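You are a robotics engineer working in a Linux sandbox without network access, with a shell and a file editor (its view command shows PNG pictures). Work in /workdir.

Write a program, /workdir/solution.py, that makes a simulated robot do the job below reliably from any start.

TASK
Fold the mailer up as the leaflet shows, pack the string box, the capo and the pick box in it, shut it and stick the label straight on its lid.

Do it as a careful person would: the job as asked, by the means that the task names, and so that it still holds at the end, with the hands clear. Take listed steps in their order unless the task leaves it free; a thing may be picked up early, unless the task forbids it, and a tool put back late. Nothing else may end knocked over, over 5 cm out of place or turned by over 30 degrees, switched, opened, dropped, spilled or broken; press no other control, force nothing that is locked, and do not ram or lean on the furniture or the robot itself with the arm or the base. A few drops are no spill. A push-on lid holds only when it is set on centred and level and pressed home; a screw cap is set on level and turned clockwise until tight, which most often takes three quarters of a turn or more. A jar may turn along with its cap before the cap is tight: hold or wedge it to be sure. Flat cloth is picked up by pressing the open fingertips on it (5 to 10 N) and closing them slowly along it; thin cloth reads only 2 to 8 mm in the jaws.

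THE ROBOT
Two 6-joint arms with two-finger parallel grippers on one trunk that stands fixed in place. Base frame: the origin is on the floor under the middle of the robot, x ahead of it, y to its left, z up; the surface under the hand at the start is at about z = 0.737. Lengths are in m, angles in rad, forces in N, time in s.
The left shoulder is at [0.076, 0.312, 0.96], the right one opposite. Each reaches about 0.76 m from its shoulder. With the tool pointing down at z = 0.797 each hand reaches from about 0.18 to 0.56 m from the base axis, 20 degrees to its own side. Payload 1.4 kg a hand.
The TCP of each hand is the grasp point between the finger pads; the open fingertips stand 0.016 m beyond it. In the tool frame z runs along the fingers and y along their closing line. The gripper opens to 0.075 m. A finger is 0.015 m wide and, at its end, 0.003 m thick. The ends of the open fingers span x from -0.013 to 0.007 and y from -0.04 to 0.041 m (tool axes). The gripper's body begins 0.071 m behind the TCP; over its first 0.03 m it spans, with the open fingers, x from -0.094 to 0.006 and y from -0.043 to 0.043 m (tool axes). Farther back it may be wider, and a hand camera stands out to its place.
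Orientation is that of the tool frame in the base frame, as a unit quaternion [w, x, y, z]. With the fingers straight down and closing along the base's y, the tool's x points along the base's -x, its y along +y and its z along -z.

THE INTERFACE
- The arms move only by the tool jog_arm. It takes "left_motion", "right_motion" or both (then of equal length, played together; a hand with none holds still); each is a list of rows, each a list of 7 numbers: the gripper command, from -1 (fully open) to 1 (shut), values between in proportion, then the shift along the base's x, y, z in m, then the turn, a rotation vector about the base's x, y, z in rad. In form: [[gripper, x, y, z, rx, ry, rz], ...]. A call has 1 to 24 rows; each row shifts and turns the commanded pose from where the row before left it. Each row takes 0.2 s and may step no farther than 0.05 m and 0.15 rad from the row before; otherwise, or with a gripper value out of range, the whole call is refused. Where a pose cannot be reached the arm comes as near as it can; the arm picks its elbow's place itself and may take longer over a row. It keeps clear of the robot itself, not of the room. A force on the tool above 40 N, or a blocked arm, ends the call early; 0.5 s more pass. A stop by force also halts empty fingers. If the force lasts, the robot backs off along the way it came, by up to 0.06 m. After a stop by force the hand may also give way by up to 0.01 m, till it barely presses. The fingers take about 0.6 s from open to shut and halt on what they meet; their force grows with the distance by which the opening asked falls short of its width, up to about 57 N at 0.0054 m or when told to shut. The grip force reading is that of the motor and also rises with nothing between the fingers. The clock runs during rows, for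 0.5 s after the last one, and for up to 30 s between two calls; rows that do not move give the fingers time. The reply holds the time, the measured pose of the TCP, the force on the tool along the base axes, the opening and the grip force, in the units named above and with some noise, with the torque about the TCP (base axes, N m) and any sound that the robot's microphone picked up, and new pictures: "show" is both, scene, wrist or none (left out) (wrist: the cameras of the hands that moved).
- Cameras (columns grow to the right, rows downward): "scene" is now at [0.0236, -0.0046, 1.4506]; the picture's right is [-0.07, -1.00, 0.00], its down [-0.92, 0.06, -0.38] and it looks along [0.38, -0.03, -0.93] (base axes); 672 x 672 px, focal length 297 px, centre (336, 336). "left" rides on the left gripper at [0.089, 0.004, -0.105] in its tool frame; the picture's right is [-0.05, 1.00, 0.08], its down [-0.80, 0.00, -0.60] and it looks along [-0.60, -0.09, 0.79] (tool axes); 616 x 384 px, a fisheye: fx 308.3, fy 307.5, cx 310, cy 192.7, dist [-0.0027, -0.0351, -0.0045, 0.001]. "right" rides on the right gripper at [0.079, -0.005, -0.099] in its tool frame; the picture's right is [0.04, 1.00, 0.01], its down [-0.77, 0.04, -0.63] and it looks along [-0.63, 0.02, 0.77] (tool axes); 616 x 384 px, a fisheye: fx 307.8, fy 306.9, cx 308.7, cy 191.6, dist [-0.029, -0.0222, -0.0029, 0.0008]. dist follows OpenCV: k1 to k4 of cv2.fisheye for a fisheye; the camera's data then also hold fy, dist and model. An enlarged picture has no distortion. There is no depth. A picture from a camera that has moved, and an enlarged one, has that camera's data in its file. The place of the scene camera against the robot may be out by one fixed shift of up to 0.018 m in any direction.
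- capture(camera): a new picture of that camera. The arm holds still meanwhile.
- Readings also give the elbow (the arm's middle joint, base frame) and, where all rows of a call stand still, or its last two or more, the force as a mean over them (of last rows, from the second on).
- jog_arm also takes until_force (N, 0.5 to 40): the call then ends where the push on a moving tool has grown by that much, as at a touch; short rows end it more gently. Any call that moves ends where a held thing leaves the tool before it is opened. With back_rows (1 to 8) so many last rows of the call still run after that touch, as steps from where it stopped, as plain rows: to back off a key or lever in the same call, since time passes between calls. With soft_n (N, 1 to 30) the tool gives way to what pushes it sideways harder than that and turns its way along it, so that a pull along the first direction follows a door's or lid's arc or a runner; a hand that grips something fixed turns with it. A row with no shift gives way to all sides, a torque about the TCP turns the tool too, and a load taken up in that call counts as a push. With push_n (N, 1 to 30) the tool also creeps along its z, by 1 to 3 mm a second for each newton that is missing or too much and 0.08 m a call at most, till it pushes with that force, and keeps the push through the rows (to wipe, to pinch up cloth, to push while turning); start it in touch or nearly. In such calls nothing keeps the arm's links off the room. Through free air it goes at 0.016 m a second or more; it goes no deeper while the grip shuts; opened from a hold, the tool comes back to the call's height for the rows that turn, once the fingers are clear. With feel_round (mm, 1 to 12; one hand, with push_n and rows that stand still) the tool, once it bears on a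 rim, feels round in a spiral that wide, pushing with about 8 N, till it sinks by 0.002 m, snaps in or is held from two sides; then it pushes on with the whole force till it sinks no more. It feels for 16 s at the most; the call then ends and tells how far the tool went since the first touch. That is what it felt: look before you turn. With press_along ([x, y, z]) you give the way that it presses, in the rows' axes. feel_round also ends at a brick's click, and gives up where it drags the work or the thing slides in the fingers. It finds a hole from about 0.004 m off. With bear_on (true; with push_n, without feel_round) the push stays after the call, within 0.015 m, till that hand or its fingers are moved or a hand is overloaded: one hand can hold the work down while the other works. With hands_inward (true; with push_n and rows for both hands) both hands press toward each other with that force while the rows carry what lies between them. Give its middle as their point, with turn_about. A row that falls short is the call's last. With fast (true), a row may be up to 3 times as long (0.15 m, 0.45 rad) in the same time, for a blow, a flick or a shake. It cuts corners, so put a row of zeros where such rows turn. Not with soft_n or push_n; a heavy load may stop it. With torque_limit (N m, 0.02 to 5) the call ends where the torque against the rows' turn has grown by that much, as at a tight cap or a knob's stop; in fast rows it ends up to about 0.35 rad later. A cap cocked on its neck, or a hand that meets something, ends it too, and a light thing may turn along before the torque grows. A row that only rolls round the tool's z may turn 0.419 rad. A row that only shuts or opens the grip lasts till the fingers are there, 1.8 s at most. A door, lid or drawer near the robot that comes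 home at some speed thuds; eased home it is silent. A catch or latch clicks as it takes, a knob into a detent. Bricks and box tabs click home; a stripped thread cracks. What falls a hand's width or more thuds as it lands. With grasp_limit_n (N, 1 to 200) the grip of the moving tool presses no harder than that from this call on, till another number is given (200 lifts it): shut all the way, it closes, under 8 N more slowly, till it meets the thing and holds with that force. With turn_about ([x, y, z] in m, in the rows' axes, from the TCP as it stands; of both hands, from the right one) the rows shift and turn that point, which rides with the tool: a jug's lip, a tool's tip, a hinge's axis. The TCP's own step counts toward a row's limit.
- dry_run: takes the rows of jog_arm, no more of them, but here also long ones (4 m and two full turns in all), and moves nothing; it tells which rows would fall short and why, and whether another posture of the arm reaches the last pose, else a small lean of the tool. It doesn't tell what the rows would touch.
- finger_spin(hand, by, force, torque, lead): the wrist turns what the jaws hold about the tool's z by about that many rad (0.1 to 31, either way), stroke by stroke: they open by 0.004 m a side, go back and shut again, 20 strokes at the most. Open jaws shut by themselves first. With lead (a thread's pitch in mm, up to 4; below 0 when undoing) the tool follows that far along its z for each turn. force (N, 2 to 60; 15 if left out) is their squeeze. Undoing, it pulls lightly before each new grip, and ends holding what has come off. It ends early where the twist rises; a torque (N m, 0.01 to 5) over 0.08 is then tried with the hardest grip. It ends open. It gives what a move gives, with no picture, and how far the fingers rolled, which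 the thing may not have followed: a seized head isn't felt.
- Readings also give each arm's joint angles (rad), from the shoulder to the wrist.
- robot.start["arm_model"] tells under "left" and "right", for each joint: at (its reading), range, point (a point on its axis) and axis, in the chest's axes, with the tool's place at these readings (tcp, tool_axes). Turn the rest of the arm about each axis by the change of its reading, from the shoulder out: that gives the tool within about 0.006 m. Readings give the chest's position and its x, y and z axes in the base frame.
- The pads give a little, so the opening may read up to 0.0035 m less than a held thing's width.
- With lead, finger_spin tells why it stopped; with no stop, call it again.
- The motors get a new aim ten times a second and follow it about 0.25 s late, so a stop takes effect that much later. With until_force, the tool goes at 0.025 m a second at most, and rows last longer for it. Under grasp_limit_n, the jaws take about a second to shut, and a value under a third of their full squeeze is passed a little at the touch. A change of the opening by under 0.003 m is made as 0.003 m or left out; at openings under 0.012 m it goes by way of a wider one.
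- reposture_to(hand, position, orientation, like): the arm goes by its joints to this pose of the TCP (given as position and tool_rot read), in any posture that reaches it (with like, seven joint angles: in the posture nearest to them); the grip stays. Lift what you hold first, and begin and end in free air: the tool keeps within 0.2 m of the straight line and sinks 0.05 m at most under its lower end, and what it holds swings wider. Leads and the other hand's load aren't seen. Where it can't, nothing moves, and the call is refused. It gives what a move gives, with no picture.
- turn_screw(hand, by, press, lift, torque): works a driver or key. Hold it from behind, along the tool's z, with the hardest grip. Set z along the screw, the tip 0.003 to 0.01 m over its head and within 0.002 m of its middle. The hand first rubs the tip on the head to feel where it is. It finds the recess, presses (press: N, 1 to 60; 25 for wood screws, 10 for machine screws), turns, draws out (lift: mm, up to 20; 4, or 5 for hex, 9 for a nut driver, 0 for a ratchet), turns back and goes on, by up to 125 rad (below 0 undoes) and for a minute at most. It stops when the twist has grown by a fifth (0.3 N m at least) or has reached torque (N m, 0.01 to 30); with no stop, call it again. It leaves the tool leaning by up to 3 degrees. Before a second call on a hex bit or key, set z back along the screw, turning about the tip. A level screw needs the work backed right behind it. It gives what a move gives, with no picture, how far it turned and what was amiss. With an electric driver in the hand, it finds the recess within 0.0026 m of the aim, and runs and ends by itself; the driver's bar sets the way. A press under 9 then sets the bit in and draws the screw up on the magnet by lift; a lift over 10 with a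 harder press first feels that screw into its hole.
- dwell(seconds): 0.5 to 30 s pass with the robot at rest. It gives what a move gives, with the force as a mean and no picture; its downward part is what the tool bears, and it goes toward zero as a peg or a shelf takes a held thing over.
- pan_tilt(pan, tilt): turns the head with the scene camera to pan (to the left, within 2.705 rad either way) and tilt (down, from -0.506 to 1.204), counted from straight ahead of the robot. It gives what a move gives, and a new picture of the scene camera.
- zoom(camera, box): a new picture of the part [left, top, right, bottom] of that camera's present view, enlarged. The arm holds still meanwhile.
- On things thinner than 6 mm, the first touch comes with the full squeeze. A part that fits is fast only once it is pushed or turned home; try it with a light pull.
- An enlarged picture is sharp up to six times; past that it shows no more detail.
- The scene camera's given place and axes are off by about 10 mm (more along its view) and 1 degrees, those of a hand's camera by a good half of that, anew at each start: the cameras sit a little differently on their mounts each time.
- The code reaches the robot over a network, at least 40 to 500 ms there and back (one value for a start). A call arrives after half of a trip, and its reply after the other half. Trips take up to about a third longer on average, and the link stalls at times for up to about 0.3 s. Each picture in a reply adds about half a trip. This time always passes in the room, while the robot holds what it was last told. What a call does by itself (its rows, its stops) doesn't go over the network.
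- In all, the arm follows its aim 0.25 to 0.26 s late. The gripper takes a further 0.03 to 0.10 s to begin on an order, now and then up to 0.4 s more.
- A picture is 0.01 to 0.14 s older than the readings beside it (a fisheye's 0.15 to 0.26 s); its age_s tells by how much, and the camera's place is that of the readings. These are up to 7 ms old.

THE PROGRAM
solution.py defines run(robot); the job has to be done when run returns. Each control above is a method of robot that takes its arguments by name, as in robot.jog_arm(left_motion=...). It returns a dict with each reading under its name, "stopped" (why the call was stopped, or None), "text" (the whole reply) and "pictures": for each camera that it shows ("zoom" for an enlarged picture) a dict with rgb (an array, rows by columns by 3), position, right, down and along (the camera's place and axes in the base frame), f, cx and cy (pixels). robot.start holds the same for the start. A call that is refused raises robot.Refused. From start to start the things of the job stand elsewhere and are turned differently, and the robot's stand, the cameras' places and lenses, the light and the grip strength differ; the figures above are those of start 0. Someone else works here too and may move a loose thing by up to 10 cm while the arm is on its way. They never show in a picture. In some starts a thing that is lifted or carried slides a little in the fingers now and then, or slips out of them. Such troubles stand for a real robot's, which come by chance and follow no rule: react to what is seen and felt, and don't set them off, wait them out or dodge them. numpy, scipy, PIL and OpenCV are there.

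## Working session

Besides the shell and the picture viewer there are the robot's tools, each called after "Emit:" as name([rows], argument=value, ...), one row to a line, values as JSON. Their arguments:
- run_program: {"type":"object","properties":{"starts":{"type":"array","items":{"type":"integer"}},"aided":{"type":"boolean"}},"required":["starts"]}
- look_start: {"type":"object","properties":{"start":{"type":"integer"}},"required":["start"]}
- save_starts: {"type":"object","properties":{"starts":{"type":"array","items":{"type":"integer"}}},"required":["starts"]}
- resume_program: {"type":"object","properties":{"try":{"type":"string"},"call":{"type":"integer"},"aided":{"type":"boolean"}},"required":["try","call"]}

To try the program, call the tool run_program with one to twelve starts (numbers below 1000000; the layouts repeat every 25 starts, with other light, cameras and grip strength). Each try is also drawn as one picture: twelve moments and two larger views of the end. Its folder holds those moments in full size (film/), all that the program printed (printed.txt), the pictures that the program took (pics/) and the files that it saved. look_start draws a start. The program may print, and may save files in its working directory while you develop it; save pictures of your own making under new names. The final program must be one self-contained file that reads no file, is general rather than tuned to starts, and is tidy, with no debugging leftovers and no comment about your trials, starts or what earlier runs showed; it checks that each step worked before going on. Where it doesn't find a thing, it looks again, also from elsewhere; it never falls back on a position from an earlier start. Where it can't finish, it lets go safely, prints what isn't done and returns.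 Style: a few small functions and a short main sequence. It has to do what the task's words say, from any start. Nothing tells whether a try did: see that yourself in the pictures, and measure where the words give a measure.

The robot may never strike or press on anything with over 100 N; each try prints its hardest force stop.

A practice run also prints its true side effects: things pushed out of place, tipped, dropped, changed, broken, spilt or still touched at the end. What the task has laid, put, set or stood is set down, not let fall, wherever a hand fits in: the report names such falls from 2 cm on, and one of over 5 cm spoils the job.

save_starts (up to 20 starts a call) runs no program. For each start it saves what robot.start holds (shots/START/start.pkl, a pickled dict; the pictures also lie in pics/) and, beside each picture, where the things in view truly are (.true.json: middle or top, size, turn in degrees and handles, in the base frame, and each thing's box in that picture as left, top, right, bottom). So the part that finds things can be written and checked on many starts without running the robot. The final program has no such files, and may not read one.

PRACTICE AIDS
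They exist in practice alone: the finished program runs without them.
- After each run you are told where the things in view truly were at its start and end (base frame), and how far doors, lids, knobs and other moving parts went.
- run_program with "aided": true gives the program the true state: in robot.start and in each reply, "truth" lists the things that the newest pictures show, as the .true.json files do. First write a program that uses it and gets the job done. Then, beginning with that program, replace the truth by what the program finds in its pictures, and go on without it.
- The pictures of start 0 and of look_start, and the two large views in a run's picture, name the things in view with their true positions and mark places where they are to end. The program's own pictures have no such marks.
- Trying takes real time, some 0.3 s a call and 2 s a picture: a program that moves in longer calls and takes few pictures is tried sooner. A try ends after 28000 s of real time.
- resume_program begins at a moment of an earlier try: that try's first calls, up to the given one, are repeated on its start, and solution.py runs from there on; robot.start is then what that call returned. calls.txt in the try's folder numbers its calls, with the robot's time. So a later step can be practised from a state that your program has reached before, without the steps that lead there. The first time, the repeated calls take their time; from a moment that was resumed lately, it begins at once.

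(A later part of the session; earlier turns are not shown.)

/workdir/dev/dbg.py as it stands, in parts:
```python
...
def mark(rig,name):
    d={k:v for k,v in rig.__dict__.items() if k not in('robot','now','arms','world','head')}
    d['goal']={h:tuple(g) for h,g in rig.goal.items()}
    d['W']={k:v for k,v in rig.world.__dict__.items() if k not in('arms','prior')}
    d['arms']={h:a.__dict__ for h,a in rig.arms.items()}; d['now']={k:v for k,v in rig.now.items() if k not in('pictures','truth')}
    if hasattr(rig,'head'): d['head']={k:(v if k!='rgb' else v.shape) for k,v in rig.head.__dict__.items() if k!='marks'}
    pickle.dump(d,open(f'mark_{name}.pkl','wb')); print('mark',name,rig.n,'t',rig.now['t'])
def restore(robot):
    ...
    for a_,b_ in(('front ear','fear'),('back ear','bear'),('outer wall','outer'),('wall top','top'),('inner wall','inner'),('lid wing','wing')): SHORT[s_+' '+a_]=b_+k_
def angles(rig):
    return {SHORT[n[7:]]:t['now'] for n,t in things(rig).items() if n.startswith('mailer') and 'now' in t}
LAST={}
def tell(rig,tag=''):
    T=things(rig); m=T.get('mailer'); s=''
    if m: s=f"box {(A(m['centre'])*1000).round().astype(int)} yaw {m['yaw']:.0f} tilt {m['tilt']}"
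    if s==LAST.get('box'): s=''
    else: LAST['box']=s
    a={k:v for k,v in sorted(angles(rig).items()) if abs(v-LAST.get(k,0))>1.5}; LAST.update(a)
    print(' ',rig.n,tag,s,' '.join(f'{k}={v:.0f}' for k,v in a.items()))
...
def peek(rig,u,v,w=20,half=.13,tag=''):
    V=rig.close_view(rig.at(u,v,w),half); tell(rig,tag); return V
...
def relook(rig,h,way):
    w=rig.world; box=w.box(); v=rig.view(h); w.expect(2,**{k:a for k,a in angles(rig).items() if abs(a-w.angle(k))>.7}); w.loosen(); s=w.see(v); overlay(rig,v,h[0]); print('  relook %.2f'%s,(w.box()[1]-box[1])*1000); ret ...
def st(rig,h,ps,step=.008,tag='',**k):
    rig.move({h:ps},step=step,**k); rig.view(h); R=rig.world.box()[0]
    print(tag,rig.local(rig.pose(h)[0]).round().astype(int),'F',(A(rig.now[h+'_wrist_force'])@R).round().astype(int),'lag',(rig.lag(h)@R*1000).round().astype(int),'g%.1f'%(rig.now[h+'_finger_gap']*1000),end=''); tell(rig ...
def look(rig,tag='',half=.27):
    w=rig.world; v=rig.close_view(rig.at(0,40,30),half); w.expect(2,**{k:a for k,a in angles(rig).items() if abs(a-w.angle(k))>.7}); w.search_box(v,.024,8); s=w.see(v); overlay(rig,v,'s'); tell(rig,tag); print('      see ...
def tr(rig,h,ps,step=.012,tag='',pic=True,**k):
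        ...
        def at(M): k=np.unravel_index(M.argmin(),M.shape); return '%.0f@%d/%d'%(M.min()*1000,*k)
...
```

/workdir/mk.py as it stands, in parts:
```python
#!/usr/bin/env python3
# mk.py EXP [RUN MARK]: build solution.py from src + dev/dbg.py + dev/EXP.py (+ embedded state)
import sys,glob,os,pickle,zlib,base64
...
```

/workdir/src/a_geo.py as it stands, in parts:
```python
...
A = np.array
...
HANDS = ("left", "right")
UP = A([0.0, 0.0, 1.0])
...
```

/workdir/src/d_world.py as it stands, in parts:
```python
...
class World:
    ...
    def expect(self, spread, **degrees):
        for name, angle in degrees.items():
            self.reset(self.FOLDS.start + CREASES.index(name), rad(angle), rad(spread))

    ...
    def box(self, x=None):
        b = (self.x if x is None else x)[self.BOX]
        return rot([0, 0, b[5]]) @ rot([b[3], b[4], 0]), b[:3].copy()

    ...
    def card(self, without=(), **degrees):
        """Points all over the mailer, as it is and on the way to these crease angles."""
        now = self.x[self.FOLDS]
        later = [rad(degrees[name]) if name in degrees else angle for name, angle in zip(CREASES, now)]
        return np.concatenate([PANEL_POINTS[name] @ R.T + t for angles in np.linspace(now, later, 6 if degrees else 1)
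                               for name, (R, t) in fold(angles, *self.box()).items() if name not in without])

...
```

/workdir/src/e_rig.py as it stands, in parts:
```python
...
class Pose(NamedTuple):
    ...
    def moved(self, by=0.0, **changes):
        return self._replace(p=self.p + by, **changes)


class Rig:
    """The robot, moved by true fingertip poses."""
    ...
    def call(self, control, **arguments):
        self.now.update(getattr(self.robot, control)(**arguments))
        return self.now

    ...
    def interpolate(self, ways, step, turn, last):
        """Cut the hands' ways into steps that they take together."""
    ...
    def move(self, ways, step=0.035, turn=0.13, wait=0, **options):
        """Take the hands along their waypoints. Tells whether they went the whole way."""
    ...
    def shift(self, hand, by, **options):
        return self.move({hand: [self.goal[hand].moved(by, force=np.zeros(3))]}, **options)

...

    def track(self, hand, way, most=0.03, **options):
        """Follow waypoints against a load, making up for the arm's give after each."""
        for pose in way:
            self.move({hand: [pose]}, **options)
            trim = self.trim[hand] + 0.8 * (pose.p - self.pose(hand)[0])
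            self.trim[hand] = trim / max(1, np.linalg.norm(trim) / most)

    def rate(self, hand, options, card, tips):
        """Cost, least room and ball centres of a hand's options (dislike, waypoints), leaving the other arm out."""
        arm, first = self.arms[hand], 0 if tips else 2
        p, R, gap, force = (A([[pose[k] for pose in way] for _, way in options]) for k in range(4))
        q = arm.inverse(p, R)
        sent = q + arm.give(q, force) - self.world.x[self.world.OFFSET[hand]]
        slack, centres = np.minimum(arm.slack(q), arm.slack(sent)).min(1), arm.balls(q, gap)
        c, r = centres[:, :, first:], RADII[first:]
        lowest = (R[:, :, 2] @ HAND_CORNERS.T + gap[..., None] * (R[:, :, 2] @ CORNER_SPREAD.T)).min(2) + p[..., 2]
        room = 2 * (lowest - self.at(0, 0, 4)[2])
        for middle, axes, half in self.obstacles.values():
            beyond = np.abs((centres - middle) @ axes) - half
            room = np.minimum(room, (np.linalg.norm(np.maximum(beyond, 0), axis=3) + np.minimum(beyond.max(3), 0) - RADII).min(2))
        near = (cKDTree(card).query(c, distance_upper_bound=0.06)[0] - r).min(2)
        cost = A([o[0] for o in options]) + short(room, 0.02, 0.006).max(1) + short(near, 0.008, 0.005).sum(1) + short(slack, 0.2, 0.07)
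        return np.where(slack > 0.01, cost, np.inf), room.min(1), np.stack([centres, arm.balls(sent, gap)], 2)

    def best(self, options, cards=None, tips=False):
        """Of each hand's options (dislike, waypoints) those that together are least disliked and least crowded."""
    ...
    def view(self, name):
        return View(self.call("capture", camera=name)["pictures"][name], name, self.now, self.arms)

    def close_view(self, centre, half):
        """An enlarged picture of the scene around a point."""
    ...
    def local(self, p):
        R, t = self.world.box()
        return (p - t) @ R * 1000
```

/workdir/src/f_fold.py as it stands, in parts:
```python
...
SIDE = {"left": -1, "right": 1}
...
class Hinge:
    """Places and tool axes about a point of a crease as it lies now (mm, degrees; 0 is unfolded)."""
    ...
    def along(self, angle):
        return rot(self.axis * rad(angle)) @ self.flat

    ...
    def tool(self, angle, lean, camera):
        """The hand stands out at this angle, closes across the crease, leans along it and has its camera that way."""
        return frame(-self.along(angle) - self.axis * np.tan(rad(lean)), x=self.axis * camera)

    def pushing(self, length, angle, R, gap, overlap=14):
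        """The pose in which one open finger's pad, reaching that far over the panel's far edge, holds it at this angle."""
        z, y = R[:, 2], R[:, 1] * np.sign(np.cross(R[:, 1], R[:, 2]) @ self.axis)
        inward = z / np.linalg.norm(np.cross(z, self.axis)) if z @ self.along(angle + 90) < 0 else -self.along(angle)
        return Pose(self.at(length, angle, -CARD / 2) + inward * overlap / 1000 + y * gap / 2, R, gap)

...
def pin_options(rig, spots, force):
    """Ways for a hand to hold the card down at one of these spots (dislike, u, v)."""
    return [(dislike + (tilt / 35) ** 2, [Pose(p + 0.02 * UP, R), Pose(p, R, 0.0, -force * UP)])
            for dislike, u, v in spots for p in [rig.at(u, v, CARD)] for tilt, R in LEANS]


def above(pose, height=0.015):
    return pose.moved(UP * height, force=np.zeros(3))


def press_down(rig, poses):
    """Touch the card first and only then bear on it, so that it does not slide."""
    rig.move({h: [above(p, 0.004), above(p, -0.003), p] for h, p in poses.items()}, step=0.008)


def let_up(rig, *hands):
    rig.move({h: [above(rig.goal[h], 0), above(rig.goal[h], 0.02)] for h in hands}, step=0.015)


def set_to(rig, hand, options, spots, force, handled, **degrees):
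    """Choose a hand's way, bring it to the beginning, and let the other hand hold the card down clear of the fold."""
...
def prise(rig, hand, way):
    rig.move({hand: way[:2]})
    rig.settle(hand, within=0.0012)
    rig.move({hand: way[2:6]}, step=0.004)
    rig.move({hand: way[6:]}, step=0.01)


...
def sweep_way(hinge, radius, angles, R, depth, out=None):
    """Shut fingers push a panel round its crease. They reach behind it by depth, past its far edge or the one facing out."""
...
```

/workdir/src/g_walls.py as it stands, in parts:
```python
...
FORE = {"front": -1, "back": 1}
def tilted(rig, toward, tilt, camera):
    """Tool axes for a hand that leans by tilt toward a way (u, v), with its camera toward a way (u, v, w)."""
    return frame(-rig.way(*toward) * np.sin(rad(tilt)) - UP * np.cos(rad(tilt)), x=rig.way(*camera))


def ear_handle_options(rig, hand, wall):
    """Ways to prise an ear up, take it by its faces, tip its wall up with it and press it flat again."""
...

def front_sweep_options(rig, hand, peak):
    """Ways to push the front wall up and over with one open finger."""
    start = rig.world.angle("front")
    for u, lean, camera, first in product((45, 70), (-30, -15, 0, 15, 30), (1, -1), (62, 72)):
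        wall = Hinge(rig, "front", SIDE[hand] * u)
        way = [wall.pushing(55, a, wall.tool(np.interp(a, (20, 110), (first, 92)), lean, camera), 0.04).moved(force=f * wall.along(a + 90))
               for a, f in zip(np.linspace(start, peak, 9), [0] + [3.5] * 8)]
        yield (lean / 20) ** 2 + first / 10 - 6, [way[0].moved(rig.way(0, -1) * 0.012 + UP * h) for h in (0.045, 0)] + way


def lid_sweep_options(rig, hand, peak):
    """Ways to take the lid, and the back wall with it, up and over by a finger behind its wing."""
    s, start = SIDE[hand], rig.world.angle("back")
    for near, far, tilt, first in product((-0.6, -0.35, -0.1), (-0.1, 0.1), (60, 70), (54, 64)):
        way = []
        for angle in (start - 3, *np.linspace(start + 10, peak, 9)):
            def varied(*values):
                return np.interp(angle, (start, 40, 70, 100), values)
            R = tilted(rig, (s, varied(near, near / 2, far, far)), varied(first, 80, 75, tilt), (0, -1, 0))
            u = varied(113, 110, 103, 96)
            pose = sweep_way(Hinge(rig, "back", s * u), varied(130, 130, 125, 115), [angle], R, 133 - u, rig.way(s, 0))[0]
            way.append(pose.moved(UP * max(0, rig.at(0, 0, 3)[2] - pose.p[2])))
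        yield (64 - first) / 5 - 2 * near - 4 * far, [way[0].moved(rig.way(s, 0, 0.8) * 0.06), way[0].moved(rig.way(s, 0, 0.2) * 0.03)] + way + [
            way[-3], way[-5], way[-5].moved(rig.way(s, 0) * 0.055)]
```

```bash
cd /workdir && python3 - <<'E'
import re
s=open('src/e_rig.py').read()
a=s.index('    def track('); b=s.index('    def rate(')
s=s[:a]+'''    def track(self, hand, way, stride=0.014, most=0.04):
        """Follow waypoints against a load, each stride from where the fingertips have got to. Gives what is left of the way."""
        path = self.interpolate({hand: way}, stride / 8, 0.035, self.goal)[hand]
        places, reached, stalls = A([pose.p for pose in path]), 0, 0
        while reached < len(path) - 2 and stalls < 4:
            aim = min(reached + 8, len(path) - 1)
            self.move({hand: [path[aim]]}, step=stride / 1.5)
            misses = places[reached:aim + 1] - self.pose(hand)[0]
            trim = self.trim[hand] + 0.8 * misses[-1]
            self.trim[hand] = trim / max(1, np.linalg.norm(trim) / most)
            gain = (np.linalg.norm(misses, axis=1) - 1e-4 * np.arange(len(misses))).argmin()
            reached, stalls = reached + gain, 0 if gain else stalls + 1
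            self.watch(hand)
        return np.linalg.norm(places[-1] - self.pose(hand)[0])

    def watch(self, hand):
        pass

'''+s[b:]
open('src/e_rig.py','w').write(s)
s=open('src/g_walls.py').read()
a=s.index('def front_sweep_options')
s=s[:a]+'''def front_sweep_options(rig, hand, peak):
    """Ways to push the front wall up and over with one open finger."""
    start = rig.world.angle("front")
    for u, lean, camera, first in product((25, 45, 70), (-30, -15, 0, 15, 30), (1, -1), (62, 72)):
        wall = Hinge(rig, "front", SIDE[hand] * u)
        way = [wall.pushing(55, a, wall.tool(np.interp(a, (20, 110), (first, 90)), lean, camera), 0.035, 12)
               .moved(force=f * wall.along(a + 90)) for a, f in zip(np.linspace(start, peak, 11), [0] + [4.5] * 10)]
        yield (lean / 20) ** 2 + first / 10 - 6, [way[0].moved(rig.way(0, -1) * 0.012 + UP * h) for h in (0.045, 0)] + way


LID_STAGES = (30, 45, 60, 80, 100, 115, 132, 145, 158, 170)


def lid_sweep_options(rig, hand):
    """Ways to take the lid, and the back wall with it, up and over by a finger behind its wing."""
    s, start = SIDE[hand], rig.world.angle("back")
    for near, far, tilt, first in product((-0.6, -0.35, -0.1), (-0.1, 0.1), (60, 70), (54, 64)):
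        way = []
        for angle in (start - 3, *LID_STAGES):
            def varied(*values):
                return np.interp(angle, (start, 40, 70, 100, 170), values)
            R = tilted(rig, (s, varied(near, near / 2, far, far, 0)), varied(first, 80, 75, tilt, 25), (0, -1, 0))
            u = varied(113, 110, 103, 96, 80)
            hinge = Hinge(rig, "back", s * u)
            pose = sweep_way(hinge, varied(130, 130, 125, 115, 110), [angle], R, 133 - u, rig.way(s, 0))[0]
            way.append(pose.moved(UP * max(0, rig.at(0, 0, 3)[2] - pose.p[2]), force=varied(0, 1.6, 1.6, 1.7, 1.8) * hinge.along(angle + 90)))
        yield (64 - first) / 5 - 2 * near - 4 * far, [way[0].moved(rig.way(s, 0, 0.8) * 0.06), way[0].moved(rig.way(s, 0, 0.2) * 0.03)] + way + [
            way[4].moved(rig.way(s, 0) * 0.055)]
'''
open('src/g_walls.py','w').write(s)
s=open('dev/dbg.py').read()
s+='''
WATCH=[None]
def _watch(rig,h):
    if not WATCH[0]: return
    R=rig.world.box()[0]
    if WATCH[0]=='hand': rig.view(h)
    else: rig.close_view(rig.at(0,20,30),.2)
    print(rig.local(rig.pose(h)[0]).round().astype(int),'e',((rig.goal[h].p-rig.pose(h)[0])@R*1000).round().astype(int),'F',(A(rig.now[h+'_wrist_force'])@R).round().astype(int),'trim',(rig.trim[h]@R*1000).round().astype(int),end=''); tell(rig)
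Rig.watch=_watch
'''
s=s.replace('''s=f"box {(A(m['centre'])*1000).round().astype(int)} yaw {m['yaw']:.0f} tilt {m['tilt']}"
    if s==LAST.get('box'): s=''
    else: LAST['box']=s''','''
        b=np.r_[A(m['centre'])*1000,m['yaw'],m['tilt']]
        if np.abs(b-LAST.get('box',0)).max()>1.5: LAST['box']=b; s='box '+str(b.round().astype(int))''')
open('dev/dbg.py','w').write(s)
E
cat > dev/x15.py <<'E'
def handle(rig,wall):
    L,R=HANDS; f=FORE[wall]; ear=wall[0]+'earL'
    way=set_to(rig,L,list(ear_handle_options(rig,L,wall)),[(abs(u-10)/30+(50-v)/20,u,f*v) for u in(-10,20,50,80) for v in(30,48)],12,[ear,wall,'outerL'],**{wall:54})
    way=relook(rig,L,way); prise(rig,L,way[:10]); rig.trim[L]*=0
    rig.move({L:[way[9].moved(rig.way(-1,0,1)*.015,force=np.zeros(3)),way[10]]},step=.015)
    st(rig,L,way[11:14],.01,'pinch',wait=3); st(rig,L,way[14:16],.008,'lift',turn=.08,wait=8)
    rig.move({L:[way[15].moved(gap=.04)]},wait=1); rig.move({L:way[16:18]},step=.025); rig.move({L:way[18:]+[way[-1].moved(force=-2*UP)]},step=.012,wait=5); let_up(rig,L,R)
    look(rig); mark(rig,wall)
def run(robot):
    rig=restore(robot); w=rig.world; L,R=HANDS
    handle(rig,'back')
    way=set_to(rig,L,list(lid_sweep_options(rig,L)),[(abs(u)/30+abs(v+15)/15,u,v) for u in(0,20,40) for v in(-15,-25,-35)],13,['lid','wingL'],back=127,lid=10)
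    pin=rig.goal[R]; rig.move({L:way[1:3]},step=.015)
    rig.track(L,way[3:10],.035); peek(rig,0,0,half=.2); mark(rig,'over')
    out=rig.best({R:[(d,ws[:1]) for d,ws in pin_options(rig,[(0,190,-110),(0,170,-150),(1,210,-60)],0) for ws in [[above(ws[0],.04)]]]},{R:w.card(back=170)})[R][0]
    back=[above(pin,.012),above(pin,.02).moved(rig.way(.5,-1)*.06),out]
    rig.move({R:[above(pin,0)]},step=.008); peek(rig,0,0,half=.2,tag='unpinned'); rig.move({R:back}); WATCH[0]='scene'
    rig.track(L,way[10:13],.025); rig.call('dwell',seconds=4); rig.track(L,way[11:8:-1],.025)
    rig.move({R:back[1::-1]}); press_down(rig,{R:pin}); rig.trim[L]*=0
    rig.move({L:[above(p,0) for p in way[8:5:-1]+way[-1:]]},step=.02); let_up(rig,R); look(rig); mark(rig,'up')
E
./mo x15 030 slid
```

```text
resume 030_start13 call 36
  plan cost 0.7 room 19 1.5s l d0.0 [-134   82   25] tilt 6@-180 cam@-90 | r d0.6 [20 48 23] tilt 15@-60 cam@-121
  plan cost 14.0 room 19 0.5s l d3.1 [-160  190   40] tilt 54@-161 cam@-78 | r d4.2 [ 40 -35  23] tilt 43@-89 cam@1
  why l 0 cost 6.7 d3.1 slack 110@13/3 table 5@2/2 robot 19@0/28 card 31@12/2 | [-96  50 116] tilt 60@-174 cam@-86 > [-156   97  119] tilt 70@-174 cam@-85
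  why r 0 cost 4.9 d4.2 slack 868@0/4 table 8@1/2 robot 19@0/28 card 4@0/18 | [ 40 -35   3] tilt 43@-89 cam@1 > [ 40 -35   3] tilt 43@-89 cam@1
  plan cost 0.0 room 19 0.1s r d0.0 [ 190 -110   63] tilt 0@-180 cam@-119
mock calls 54 t 67.19999999999999
```

Emit:
resume_program(try="030_start13", call=36, aided=true)

```text
start 13: the program crashed; ended at 143 s after 51 calls; force stops 0; side effects: none; picture: runs/047_start13/film.png
truly, at the start (base frame, m): mailer middle [0.399, 0.083, 0.751], turned -89.0 degrees; string box middle [0.335, 0.376, 0.764], turned -79.0 degrees; mailer inside top [0.403, 0.083, 0.753], turned -89.0 degrees; capo middle [0.419, 0.398, 0.765], turned -76.0 degrees; pick box middle [0.491, 0.401, 0.765], turned -145.0 degrees; label middle [0.572, -0.274, 0.825], turned -74.0 degrees; mailer right front ear middle [0.313, -0.04, 0.751], turned to -0.0 degrees (shut 90.0, open 0.0); mailer left inner wall middle [0.397, 0.27, 0.751], turned to 0.0 degrees (shut 90.0, open 0.0); mailer left wall top middle [0.398, 0.24, 0.751], turned to 0.0 degrees (shut 90.0, open 0.0); mailer front wall middle [0.31, 0.082, 0.751], turned to 0.0 degrees (shut 90.0, open 0.0); mailer left front ear middle [0.31, 0.204, 0.751], turned to -0.0 degrees (shut 90.0, open 0.0); mailer left outer wall middle [0.398, 0.209, 0.751], turned to 0.0 degrees (shut 90.0, open 0.0); spares tray middle [0.419, 0.398, 0.755], turned -76.0 degrees; mailer right outer wall middle [0.4, -0.043, 0.751], turned to 0.0 degrees (shut 90.0, open 0.0); mailer right wall top middle [0.401, -0.074, 0.751], turned to 0.0 degrees (shut 90.0, open 0.0); mailer right inner wall middle [0.401, -0.104, 0.751], turned to 0.0 degrees (shut 90.0, open 0.0)
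truly, at the end (base frame, m): mailer middle [0.328, -0.087, 0.751], turned -42.0 degrees; string box middle [0.335, 0.376, 0.764], turned -79.0 degrees; mailer inside top [0.331, -0.084, 0.753], turned -42.0 degrees; capo middle [0.419, 0.398, 0.765], turned -76.0 degrees; pick box middle [0.491, 0.401, 0.765], turned -145.0 degrees; label middle [0.572, -0.274, 0.825], turned -74.0 degrees; mailer front wall middle [0.268, -0.153, 0.751], turned to 0.7 degrees (shut 90.0, open 0.0); mailer left lid wing middle [0.332, 0.078, 0.849], turned to 2.2 degrees (shut 90.0, open 0.0); mailer tuck flap middle [0.442, 0.039, 0.918], turned to 0.6 degrees (shut 90.0, open 0.0); mailer lid middle [0.412, 0.006, 0.847], turned to 0.5 degrees (shut 90.0, open 0.0); mailer left front ear middle [0.179, -0.07, 0.751], turned to -0.0 degrees (shut 90.0, open 0.0); mailer right front ear middle [0.36, -0.234, 0.752], turned to 0.6 degrees (shut 90.0, open 0.0); mailer back wall middle [0.38, -0.03, 0.774], turned to 56.5 degrees (shut 90.0, open 0.0); mailer left outer wall middle [0.235, -0.002, 0.751], turned to -0.0 degrees (shut 90.0, open 0.0); mailer right outer wall middle [0.421, -0.171, 0.751], turned to 0.0 degrees (shut 90.0, open 0.0); mailer left back ear middle [0.286, 0.048, 0.775], turned to 9.4 degrees (shut 90.0, open 0.0)
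truly, parts that move: mailer right front ear turns from 90 (shut) to 0 (open) degrees: -0 at the start, -0 to 0.6 on the way, 0.6 at the end; mailer left inner wall turns from 90 (shut) to 0 (open) degrees: 0 at the start, 0 to 0 on the way, -0 at the end; mailer left wall top turns from 90 (shut) to 0 (open) degrees: 0 at the start, 0 to 2.3 on the way, 1 at the end; mailer front wall turns from 90 (shut) to 0 (open) degrees: 0 at the start, 0 to 0.7 on the way, 0.7 at the end; mailer left front ear turns from 90 (shut) to 0 (open) degrees: -0 at the start, -0 to -0 on the way, -0 at the end; mailer left outer wall turns from 90 (shut) to 0 (open) degrees: 0 at the start, -3 to 0 on the way, -0 at the end; mailer right outer wall turns from 90 (shut) to 0 (open) degrees: 0 at the start, 0 to 0.7 on the way, 0 at the end; mailer right wall top turns from 90 (shut) to 0 (open) degrees: 0 at the start, 0 to 0 on the way, 0 at the end
  plan cost 0.7 room 19 1.5s l d0.0 [-134   82   25] tilt 6@-180 cam@-90 | r d0.6 [20 48 23] tilt 15@-60 cam@-121
  relook 0.94 [2.4 0.2 0.2]
pinch [-110   87   28] F [0 1 1] lag [ 2  0 -6] g2.2  46  box [427  37 751 -89   0] bearL=56
lift [-112   56   40] F [-3 -3  5] lag [ 3  4 -5] g2.2  48   back=50
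  53   back=18 bearL=9
      seen 0.76 [422.8  31.8 751.3] -90.2
mark back 53 t 95.6
  plan cost 9.1 room 16 0.5s l d3.6 [-160  197   40] tilt 54@-149 cam@-71 | r d4.2 [ 40 -35  23] tilt 43@-60 cam@30
  66   back=130 bearL=0 lid=8 wingL=6
mark over 66 t 117.1
  plan cost 0.0 room 19 0.0s r d0.0 [ 170 -150   63] tilt 0@-180 cam@-150
  68 unpinned box [410  39 751 -81   0] back=120 lid=4
[-85 -30  72] e [-1  3 -2] F [0 1 1] trim [1 3 3]  72  box [350  -4 751 -56   0] back=69 bearL=9 lid=1
[-83 -39  50] e [0 1 0] F [0 0 0] trim [1 3 2]  74  box [337 -46 753 -48   2] back=56 wingL=3
[-82 -47  28] e [2 2 0] F [0 0 1] trim [2 5 3]  76  box [335 -77 764 -42  12] 
[-80 -47  22] e [0 1 1] F [-1 -1  2] trim [2 5 3]  78  box [330 -85 767 -42  15] 
[-84 -42  41] e [1 2 5] F [ 1  2 -1] trim [3 7 7]  81  box [328 -87 751 -42   0] 
[-85 -32  60] e [0 1 2] F [0 0 0] trim [3 8 9]  83   
[-85 -19  81] e [-2  0 -3] F [0 2 0] trim [2 8 7]  85   
[-87 -10  92] e [-2  1 -2] F [ 0 -1  0] trim [0 9 5]  87   
Traceback (most recent call last):
  File "solution.py", line 1090, in run
    rig.move({R:back[1::-1]}); press_down(rig,{R:pin}); rig.trim[L]*=0
    ~~~~~~~~^^^^^^^^^^^^^^^^^
  File "solution.py", line 624, in move
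    p1, R1 = self.command_for(hand, pose.moved(self.trim[hand]))
             ~~~~~~~~~~~~~~~~^^^^^^^^^^^^^^^^^^^^^^^^^^^^^^^^^^^
  File "solution.py", line 602, in command_for
    raise Trouble(f"the {hand} hand cannot reach {np.round(pose.p, 3).tolist()}")
<run_path>.Trouble: the right hand cannot reach [0.287, -0.113, 0.804]
```

```bash
cd /workdir && python3 - <<'E'
s=open('src/g_walls.py').read()
a=s.index('LID_STAGES')
s=s[:a]+'''def lid_raise_options(rig, hand, peak):
    """Ways to take the lid, and the back wall with it, up by a finger behind its wing."""
    s, start = SIDE[hand], rig.world.angle("back")
    for near, far, tilt, first in product((-0.6, -0.35, -0.1), (-0.1, 0.1), (60, 70), (54, 64)):
        way = []
        for angle in (start - 3, *np.linspace(start + 10, peak, 6)):
            def varied(*values):
                return np.interp(angle, (start, 40, 70, 100), values)
            R = tilted(rig, (s, varied(near, near / 2, far, far)), varied(first, 80, 75, tilt), (0, -1, 0))
            u = varied(113, 110, 103, 96)
            hinge = Hinge(rig, "back", s * u)
            pose = sweep_way(hinge, varied(130, 130, 125, 120), [angle], R, 133 - u, rig.way(s, 0))[0]
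            way.append(pose.moved(UP * max(0, rig.at(0, 0, 3)[2] - pose.p[2]), force=varied(0, 2, 2, 2) * hinge.along(angle + 90)))
        yield (64 - first) / 5 - 2 * near - 4 * far, [way[0].moved(rig.way(s, 0, 0.8) * 0.06), way[0].moved(rig.way(s, 0, 0.2) * 0.03)] + way + [
            above(way[-2], 0), above(way[-4], 0), above(way[-4], 0).moved(rig.way(s, 0) * 0.055)]


def lid_over_options(rig, hand, peak):
    """Ways to lay the standing lid right over the floor by a finger behind its tuck flap."""
    s, start = SIDE[hand], rig.world.angle("back")
    hinge = Hinge(rig, "back", s * 56)
    for toward, tilt, last, camera in product((-0.25, -0.05, 0.15), (55, 68, 80), (20, 40), (0, 1, 3)):
        way = []
        for angle in np.linspace(start - 5, peak, 10):
            def varied(*values):
                return np.interp(angle, (start, start + 15, 110, peak), values)
            R = tilted(rig, (s, toward), varied(tilt, tilt, tilt, last), (varied(0, 0, 0, s * camera), -1, 0))
            way.append(sweep_way(hinge, 190, [angle], R, 27, rig.way(s, 0))[0].moved(force=varied(0, 1, 1, 1) * hinge.along(angle + 90)))
        yield camera / 3 - 4 * toward, [way[0].moved(rig.way(s, 0) * 0.05)] + way + [above(pose, 0) for pose in way[-2:0:-1]] + [
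            above(way[1], 0).moved(rig.way(s, 0) * 0.05)]
'''
open('src/g_walls.py','w').write(s)
s=open('dev/x15.py').read()
open('dev/dbg.py','a').write(s[:s.index('def run')])
E
cat > dev/x15.py <<'E'
def run(robot):
    rig=restore(robot); w=rig.world; L,R=HANDS
    way=set_to(rig,L,list(lid_raise_options(rig,L,112)),[(abs(u)/30+abs(v)/15,u,v) for u in(0,20,40) for v in(0,-15,-25)],13,['lid','wingL'],back=107,lid=10)
    rig.move({L:way[1:3]},step=.015); rig.move({L:way[3:-3]},step=.015,wait=5); peek(rig,0,0,half=.2); rig.move({L:way[-3:]},step=.025); let_up(rig,R); look(rig); mark(rig,'half')
    way=set_to(rig,L,list(lid_over_options(rig,L,176)),[(0,186,0)],24,['tuck'],back=170)
    rig.move({L:way[1:2]},step=.015); rig.move({L:way[2:6]},step=.02); peek(rig,0,0,half=.2); rig.move({L:way[6:11]},step=.02,wait=15); peek(rig,0,0,half=.2)
    rig.move({L:way[11:]},step=.025); let_up(rig,R); look(rig); mark(rig,'up')
    handle(rig,'front')
    way=set_to(rig,L,list(front_sweep_options(rig,L,168)),[(abs(u+20)/20+abs(v)/15,u,v) for u in(-20,0,20,40) for v in(0,15,30)],20,['front'],front=168)
    mark(rig,'pre2'); rig.move({L:way[1:2]}); WATCH[0]='hand'
    print(rig.track(L,way[2:])); rig.call('dwell',seconds=3)
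    rig.trim[L]*=0; rig.move({L:[above(p,0) for p in way[-1:-8:-1]]},step=.015); rig.shift(L,UP*.04); let_up(rig,R); look(rig); mark(rig,'walls')
E
./mo x15 047 back
```

```text
resume 047_start13 call 53
  plan cost 5.2 room 19 0.6s l d3.6 [-160  197   40] tilt 54@-149 cam@-71 | r d1.5 [ 0  0 23] tilt 43@-60 cam@7
  why l 0 cost inf d1.0 slack -35@0/2 table 7@1/2 robot -45@10/26 card -9@1/13 | [ -56 -128   17] tilt 20@-166 cam@-88 > [-106  245   64] tilt 55@-166 cam@-81
  why l 1 cost inf d1.3 slack -35@0/2 table 7@1/2 robot -21@10/26 card -9@1/13 | [ -56 -128   17] tilt 20@-166 cam@-132 > [-106  245   64] tilt 55@-166 cam@-81
  why l 2 cost inf d2.0 slack -35@0/2 table 7@1/2 robot 5@1/30 card -9@1/13 | [ -56 -128   17] tilt 20@-166 cam@-161 > [-106  245   64] tilt 55@-166 cam@-81
  why l 3 cost inf d1.0 slack -35@0/2 table 7@1/2 robot -50@10/26 card -9@1/13 | [ -56 -128   18] tilt 40@-166 cam@-84 > [-106  245   64] tilt 55@-166 cam@-81
  why r 3 cost 0.0 d0.0 slack 743@0/3 table 15@1/2 robot 19@0/28 card 14@1/2 | [186   0   3] tilt 0@-180 cam@-122 > [186   0   3] tilt 0@-180 cam@-122
  why r 2 cost 0.2 d0.0 slack 663@0/5 table 15@1/2 robot 19@0/28 card 6@1/26 | [186   0   3] tilt 0@-180 cam@-152 > [186   0   3] tilt 0@-180 cam@-152
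  why r 4 cost 0.2 d0.0 slack 707@0/3 table 15@1/2 robot 19@0/28 card 6@0/19 | [186   0   3] tilt 0@-180 cam@-92 > [186   0   3] tilt 0@-180 cam@-92
  why r 76 cost 0.2 d0.2 slack 1105@1/2 table 14@1/3 robot 19@0/28 card 13@1/3 | [186   0   3] tilt 15@-62 cam@-93 > [186   0   3] tilt 15@-62 cam@-93
ERROR Trouble('the arms have no room for this move') [('run', 1096), ('set_to', 824)]
```

```bash
cd /workdir && python3 - <<'E'
s=open('dev/dbg.py').read()
s=s.replace("def angles(rig):\n","def angles(rig):\n    if type(rig.robot).__name__=='Mock': return {}\n")
s=s.replace("def look(rig,tag='',half=.27):\n    w=rig.world;","def look(rig,tag='',half=.27,**deg):\n    w=rig.world; w.expect(2,**deg)\n    if type(rig.robot).__name__=='Mock': return\n   ")
s=s.replace("    look(rig); mark(rig,wall)","    look(rig,**{wall:18,ear:9}); mark(rig,wall)")
open('dev/dbg.py','w').write(s)
s=open('dev/x15.py').read()
s=s.replace("look(rig); mark(rig,'half')","look(rig,back=60); mark(rig,'half')").replace("look(rig); mark(rig,'up')","look(rig,back=94); mark(rig,'up')")
open('dev/x15.py','w').write(s)
E
./mo x15 047 back
```

```text
resume 047_start13 call 53
  plan cost 5.2 room 19 0.5s l d3.6 [-160  197   40] tilt 54@-149 cam@-71 | r d1.5 [ 0  0 23] tilt 43@-60 cam@7
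  plan cost 2.1 room 19 0.1s l d2.0 [-106  191  143] tilt 68@-166 cam@-78 | r d0.0 [186   0  23] tilt 0@-180 cam@-120
  plan cost 6.5 room 9 1.0s l d2.6 [-134  -82   25] tilt 6@180 cam@-90 | r d0.6 [ 20 -48  23] tilt 15@-60 cam@-121
  plan cost 12.5 room 19 1.2s l d3.4 [ -63 -106   56] tilt 35@-152 cam@-10 | r d4.7 [40 15 23] tilt 30@-30 cam@4
  why l 0 cost 7.5 d3.4 slack 136@0/5 table 8@1/4 robot 19@0/28 card 1@12/18 | [-63 -55  45] tilt 31@-169 cam@-4 > [-70  -2  12] tilt 30@-180 cam@-0
  why r 0 cost 5.1 d4.7 slack 1187@0/5 table 11@1/2 robot 19@0/28 card 6@1/12 | [40 15  3] tilt 30@-30 cam@4 > [40 15  3] tilt 30@-30 cam@4
mock calls 65 t 93.30000000000008
```

Emit:
resume_program(try="047_start13", call=53, aided=true)

```text
start 13: the program ran to its end; ended at 238 s after 101 calls; force stops 0; side effects: none; picture: runs/048_start13/film.png
truly, at the start (base frame, m): mailer middle [0.399, 0.083, 0.751], turned -89.0 degrees; string box middle [0.335, 0.376, 0.764], turned -79.0 degrees; mailer inside top [0.403, 0.083, 0.753], turned -89.0 degrees; capo middle [0.419, 0.398, 0.765], turned -76.0 degrees; pick box middle [0.491, 0.401, 0.765], turned -145.0 degrees; label middle [0.572, -0.274, 0.825], turned -74.0 degrees; mailer right front ear middle [0.313, -0.04, 0.751], turned to -0.0 degrees (shut 90.0, open 0.0); mailer left inner wall middle [0.397, 0.27, 0.751], turned to 0.0 degrees (shut 90.0, open 0.0); mailer left wall top middle [0.398, 0.24, 0.751], turned to 0.0 degrees (shut 90.0, open 0.0); mailer front wall middle [0.31, 0.082, 0.751], turned to 0.0 degrees (shut 90.0, open 0.0); mailer left front ear middle [0.31, 0.204, 0.751], turned to -0.0 degrees (shut 90.0, open 0.0); mailer left outer wall middle [0.398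, 0.209, 0.751], turned to 0.0 degrees (shut 90.0, open 0.0); spares tray middle [0.419, 0.398, 0.755], turned -76.0 degrees; mailer right outer wall middle [0.4, -0.043, 0.751], turned to 0.0 degrees (shut 90.0, open 0.0); mailer right wall top middle [0.401, -0.074, 0.751], turned to 0.0 degrees (shut 90.0, open 0.0); mailer right inner wall middle [0.401, -0.104, 0.751], turned to 0.0 degrees (shut 90.0, open 0.0)
truly, at the end (base frame, m): mailer middle [0.437, 0.039, 0.751], turned -94.0 degrees; string box middle [0.335, 0.376, 0.764], turned -79.0 degrees; mailer inside top [0.441, 0.039, 0.753], turned -94.0 degrees; capo middle [0.419, 0.398, 0.765], turned -76.0 degrees; pick box middle [0.491, 0.401, 0.765], turned -145.0 degrees; label middle [0.572, -0.274, 0.825], turned -74.0 degrees; mailer front wall middle [0.367, 0.044, 0.777], turned to 73.5 degrees (shut 90.0, open 0.0); mailer back wall middle [0.503, 0.035, 0.778], turned to 79.6 degrees (shut 90.0, open 0.0); mailer left front ear middle [0.38, 0.165, 0.778], turned to 9.5 degrees (shut 90.0, open 0.0); mailer right outer wall middle [0.429, -0.087, 0.751], turned to 0.3 degrees (shut 90.0, open 0.0); mailer lid middle [0.491, 0.036, 0.863], turned to 26.5 degrees (shut 90.0, open 0.0); mailer right front ear middle [0.36, -0.078, 0.776], turned to 0.7 degrees (shut 90.0, open 0.0); mailer right back ear middle [0.496, -0.087, 0.777], turned to -1.2 degrees (shut 90.0, open 0.0); mailer right lid wing middle [0.484, -0.071, 0.864], turned to 0.0 degrees (shut 90.0, open 0.0); mailer right wall top middle [0.427, -0.117, 0.751], turned to -0.3 degrees (shut 90.0, open 0.0); mailer left lid wing middle [0.496, 0.143, 0.864], turned to 4.6 degrees (shut 90.0, open 0.0)
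truly, parts that move: mailer right front ear turns from 90 (shut) to 0 (open) degrees: -0 at the start, -0 to 0.8 on the way, 0.7 at the end; mailer left inner wall turns from 90 (shut) to 0 (open) degrees: 0 at the start, 0 to 1.4 on the way, 1.3 at the end; mailer left wall top turns from 90 (shut) to 0 (open) degrees: 0 at the start, 0 to 1.8 on the way, 1.3 at the end; mailer front wall turns from 90 (shut) to 0 (open) degrees: 0 at the start, 0 to 124.2 on the way, 73.5 at the end; mailer left front ear turns from 90 (shut) to 0 (open) degrees: -0 at the start, -1 to 56.3 on the way, 9.5 at the end; mailer left outer wall turns from 90 (shut) to 0 (open) degrees: 0 at the start, -2.1 to 0.1 on the way, 0 at the end; mailer right outer wall turns from 90 (shut) to 0 (open) degrees: 0 at the start, 0 to 0.7 on the way, 0.3 at the end; mailer right wall top turns from 90 (shut) to 0 (open) degrees: 0 at the start, -0.3 to 0.3 on the way, -0.3 at the end
| r d4.5 [20 15 23] tilt 43@-59 cam@-98
  why l 0 cost 8.9 d3.4 slack 153@0/5 table 4@1/4 robot 19@0/28 card 1@12/18 | [-63 -58  44] tilt 31@-168 cam@-4 > [-70  -2  12] tilt 30@-180 cam@-0
  why r 0 cost 9.3 d4.5 slack 1012@1/2 table 9@1/3 robot 19@0/28 card -2@1/13 | [20 15  3] tilt 43@-59 cam@-98 > [20 15  3] tilt 43@-59 cam@-98
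mark pre2 92 t 190.8
[-60 -93  12] e [-3 -1 -3] F [ 0 -1  1] trim [-3 -1 -2]  95  box [430  38 751 -90   0] 
[-60 -90  18] e [-3 -2 -2] F [-1 -2 -1] trim [-5 -2 -3]  97   front=23
[-60 -84  28] e [-3 -2 -3] F [ 0 -3 -3] trim [-7 -4 -6]  99   front=35
[-63 -80  32] e [0 1 1] F [ 1 -2 -3] trim [-7 -4 -5]  101   back=80 front=39
[-67 -73  37] e [3 1 2] F [-1 -5 -1] trim [-5 -3 -3]  103  box [434  40 751 -92   0] front=44
[-66 -68  41] e [3 5 2] F [ 0 -6 -1] trim [-2  1 -2]  105   front=51
[-66 -62  44] e [2 6 1] F [-3 -6  1] trim [ 0  5 -1]  107   front=58
[-65 -44  50] e [-2 -7 -5] F [-1 -4  1] trim [-2  0 -5]  109   front=80
[-67 -38  45] e [-3 -3  0] F [-1 -6  2] trim [-4 -3 -5]  111   front=85
[-71 -35  39] e [1 4 4] F [ 0 -4  2] trim [-3  1 -2]  113   front=88
[-71 -29  38] e [1 6 2] F [-1 -5  3] trim [-2  5 -1]  115   front=96
[-71 -26  34] e [1 8 2] F [-1 -7  5] trim [-1 12  0]  117   front=102
[-71 -26  31] e [ 1 11  1] F [-1 -8  6] trim [ 0 21  1]  119   
[-71 -26  28] e [ 1 14  2] F [-1 -8  6] trim [ 0 32  3]  121   
[-71 -24  27] e [ 1 13  2] F [ -2 -11   7] trim [ 1 40  4]  123   front=105
[-70 -18  26] e [0 9 0] F [ -2 -10   7] trim [ 1 40  3]  125   fearL=7 front=116 outerL=-2 topL=2
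[-70 -12  23] e [ 0  7 -3] F [-4 -7  9] trim [ 1 40  1]  127  box [436  39 751 -93   0] fearL=1 front=124 outerL=-0
[-70 -12  21] e [ 0  9 -7] F [-4 -8 12] trim [ 0 40 -4]  129   
[-69 -13  20] e [-1 10 -5] F [-3 -9 12] trim [-1 39 -7]  131   
[-68 -14  18] e [-2 12 -5] F [-4 -8 11] trim [-2 39 -9]  133   
[-67 -16  16] e [-3 14 -4] F [-3 -9 12] trim [-3 39 -9]  135   
[-67 -16  16] e [-3 14 -4] F [-3 -7 13] trim [ -4  39 -10]  137   
[-67 -16  16] e [-3 14 -4] F [-3 -7 14] trim [ -5  38 -10]  139   
[-67 -16  16] e [-3 14 -4] F [-3 -8 12] trim [ -5  38 -10]  141   
[-67 -16  16] e [-3 14 -4] F [-3 -6 14] trim [ -6  38 -10]  143   
[-67 -16  16] e [-3 14 -4] F [-3 -7 13] trim [ -6  38 -10]  145   
[-67 -16  16] e [-3 14 -4] F [-2 -7 12] trim [ -6  38 -11]  147   
[-67 -16  16] e [-3 14 -4] F [-2 -7 13] trim [ -6  38 -11]  149   
0.014470130165042278
  154   fearL=10 front=74
      seen 0.97 [432.   34.7 751.2] -94.6
mark walls 154 t 238.0
```

```bash
cd /workdir && head -22 runs/048_start13/printed.txt | cut -c1-170; ls runs/048_start13/pics | grep png | tr '\n' ' '; python3 m.py 048 500 3 0-200:zoom 025 030 038
```

```text
  plan cost 5.2 room 19 0.6s l d3.6 [-160  197   40] tilt 54@-149 cam@-71 | r d1.5 [ 0  0 23] tilt 43@-60 cam@7
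  58  box [428  37 752 -89   0] back=109 bearL=8 lid=8 wingL=7
  61   back=52 lid=1 wingL=5
      seen 0.88 [424.1  32.5 751.3] -90.5
mark half 61 t 115.7
  plan cost 2.1 room 19 0.1s l d2.0 [-106  206  126] tilt 80@-166 cam@-76 | r d0.0 [186   0  23] tilt 0@-180 cam@-119
  66  box [428  37 754 -89   1] back=101 lid=5
  69  box [428  37 751 -89   0] bearR=-5 lid=50
  73   back=82 bearL=5 bearR=-1 lid=27
      seen 0.79 [424.   32.4 751.3] -90.5
mark up 73 t 146.9
  plan cost 8.7 room 12 1.3s l d5.2 [-134  -82   25] tilt 10@-127 cam@-89 | r d1.2 [ 20 -48  23] tilt 30@-59 cam@-93
  relook 0.93 [ 0.2 -0.4 -0.1]
pinch [-108  -88   22] F [-1 -1  2] lag [-1  1  0] g2.2  83   fearL=55
lift [-108  -65   35] F [-1 -1  3] lag [ 0  0 -1] g2.2  85   front=43
  90   fearL=9 front=15
      seen 0.77 [424.1  31.9 751.2] -90.7
mark front 90 t 181.8
  plan cost 18.2 room 19 1.2s l d3.4 [ -63 -107   52] tilt 35@-152 cam@-10 | r d4.5 [20 15 23] tilt 43@-59 cam@-98
  why l 0 cost 8.9 d3.4 slack 153@0/5 table 4@1/4 robot 19@0/28 card 1@12/18 | [-63 -58  44] tilt 31@-168 cam@-4 > [-70  -2  12] tilt 30@-180 cam@-0
  why r 0 cost 9.3 d4.5 slack 1012@1/2 table 9@1/3 robot 19@0/28 card -2@1/13 | [20 15  3] tilt 43@-59 cam@-98 > [20 15  3] tilt 43@-59 cam@-98
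mark pre2 92 t 190.8
072_zoom.png 080_zoom.png 083_zoom.png 090_zoom.png 094_zoom.png 099_zoom.png 103_left.png 111_left.png 114_left.png 119_zoom.png 126_left.png 128_left.png 130_left.png 132_left.png 134_left.png 136_left.png 138_left.png 141_left.png 143_left.png 145_left.png 147_left.png 149_left.png 151_left.png 153_left.png 155_left.png 158_left.png 160_left.png 162_left.png 164_left.png 166_left.png 168_left.png 170_left.png 172_left.png 174_left.png 177_left.png 179_left.png 181_left.png 183_left.png 189_zoom.png runs/048_start13 8 (1500, 1500)
```

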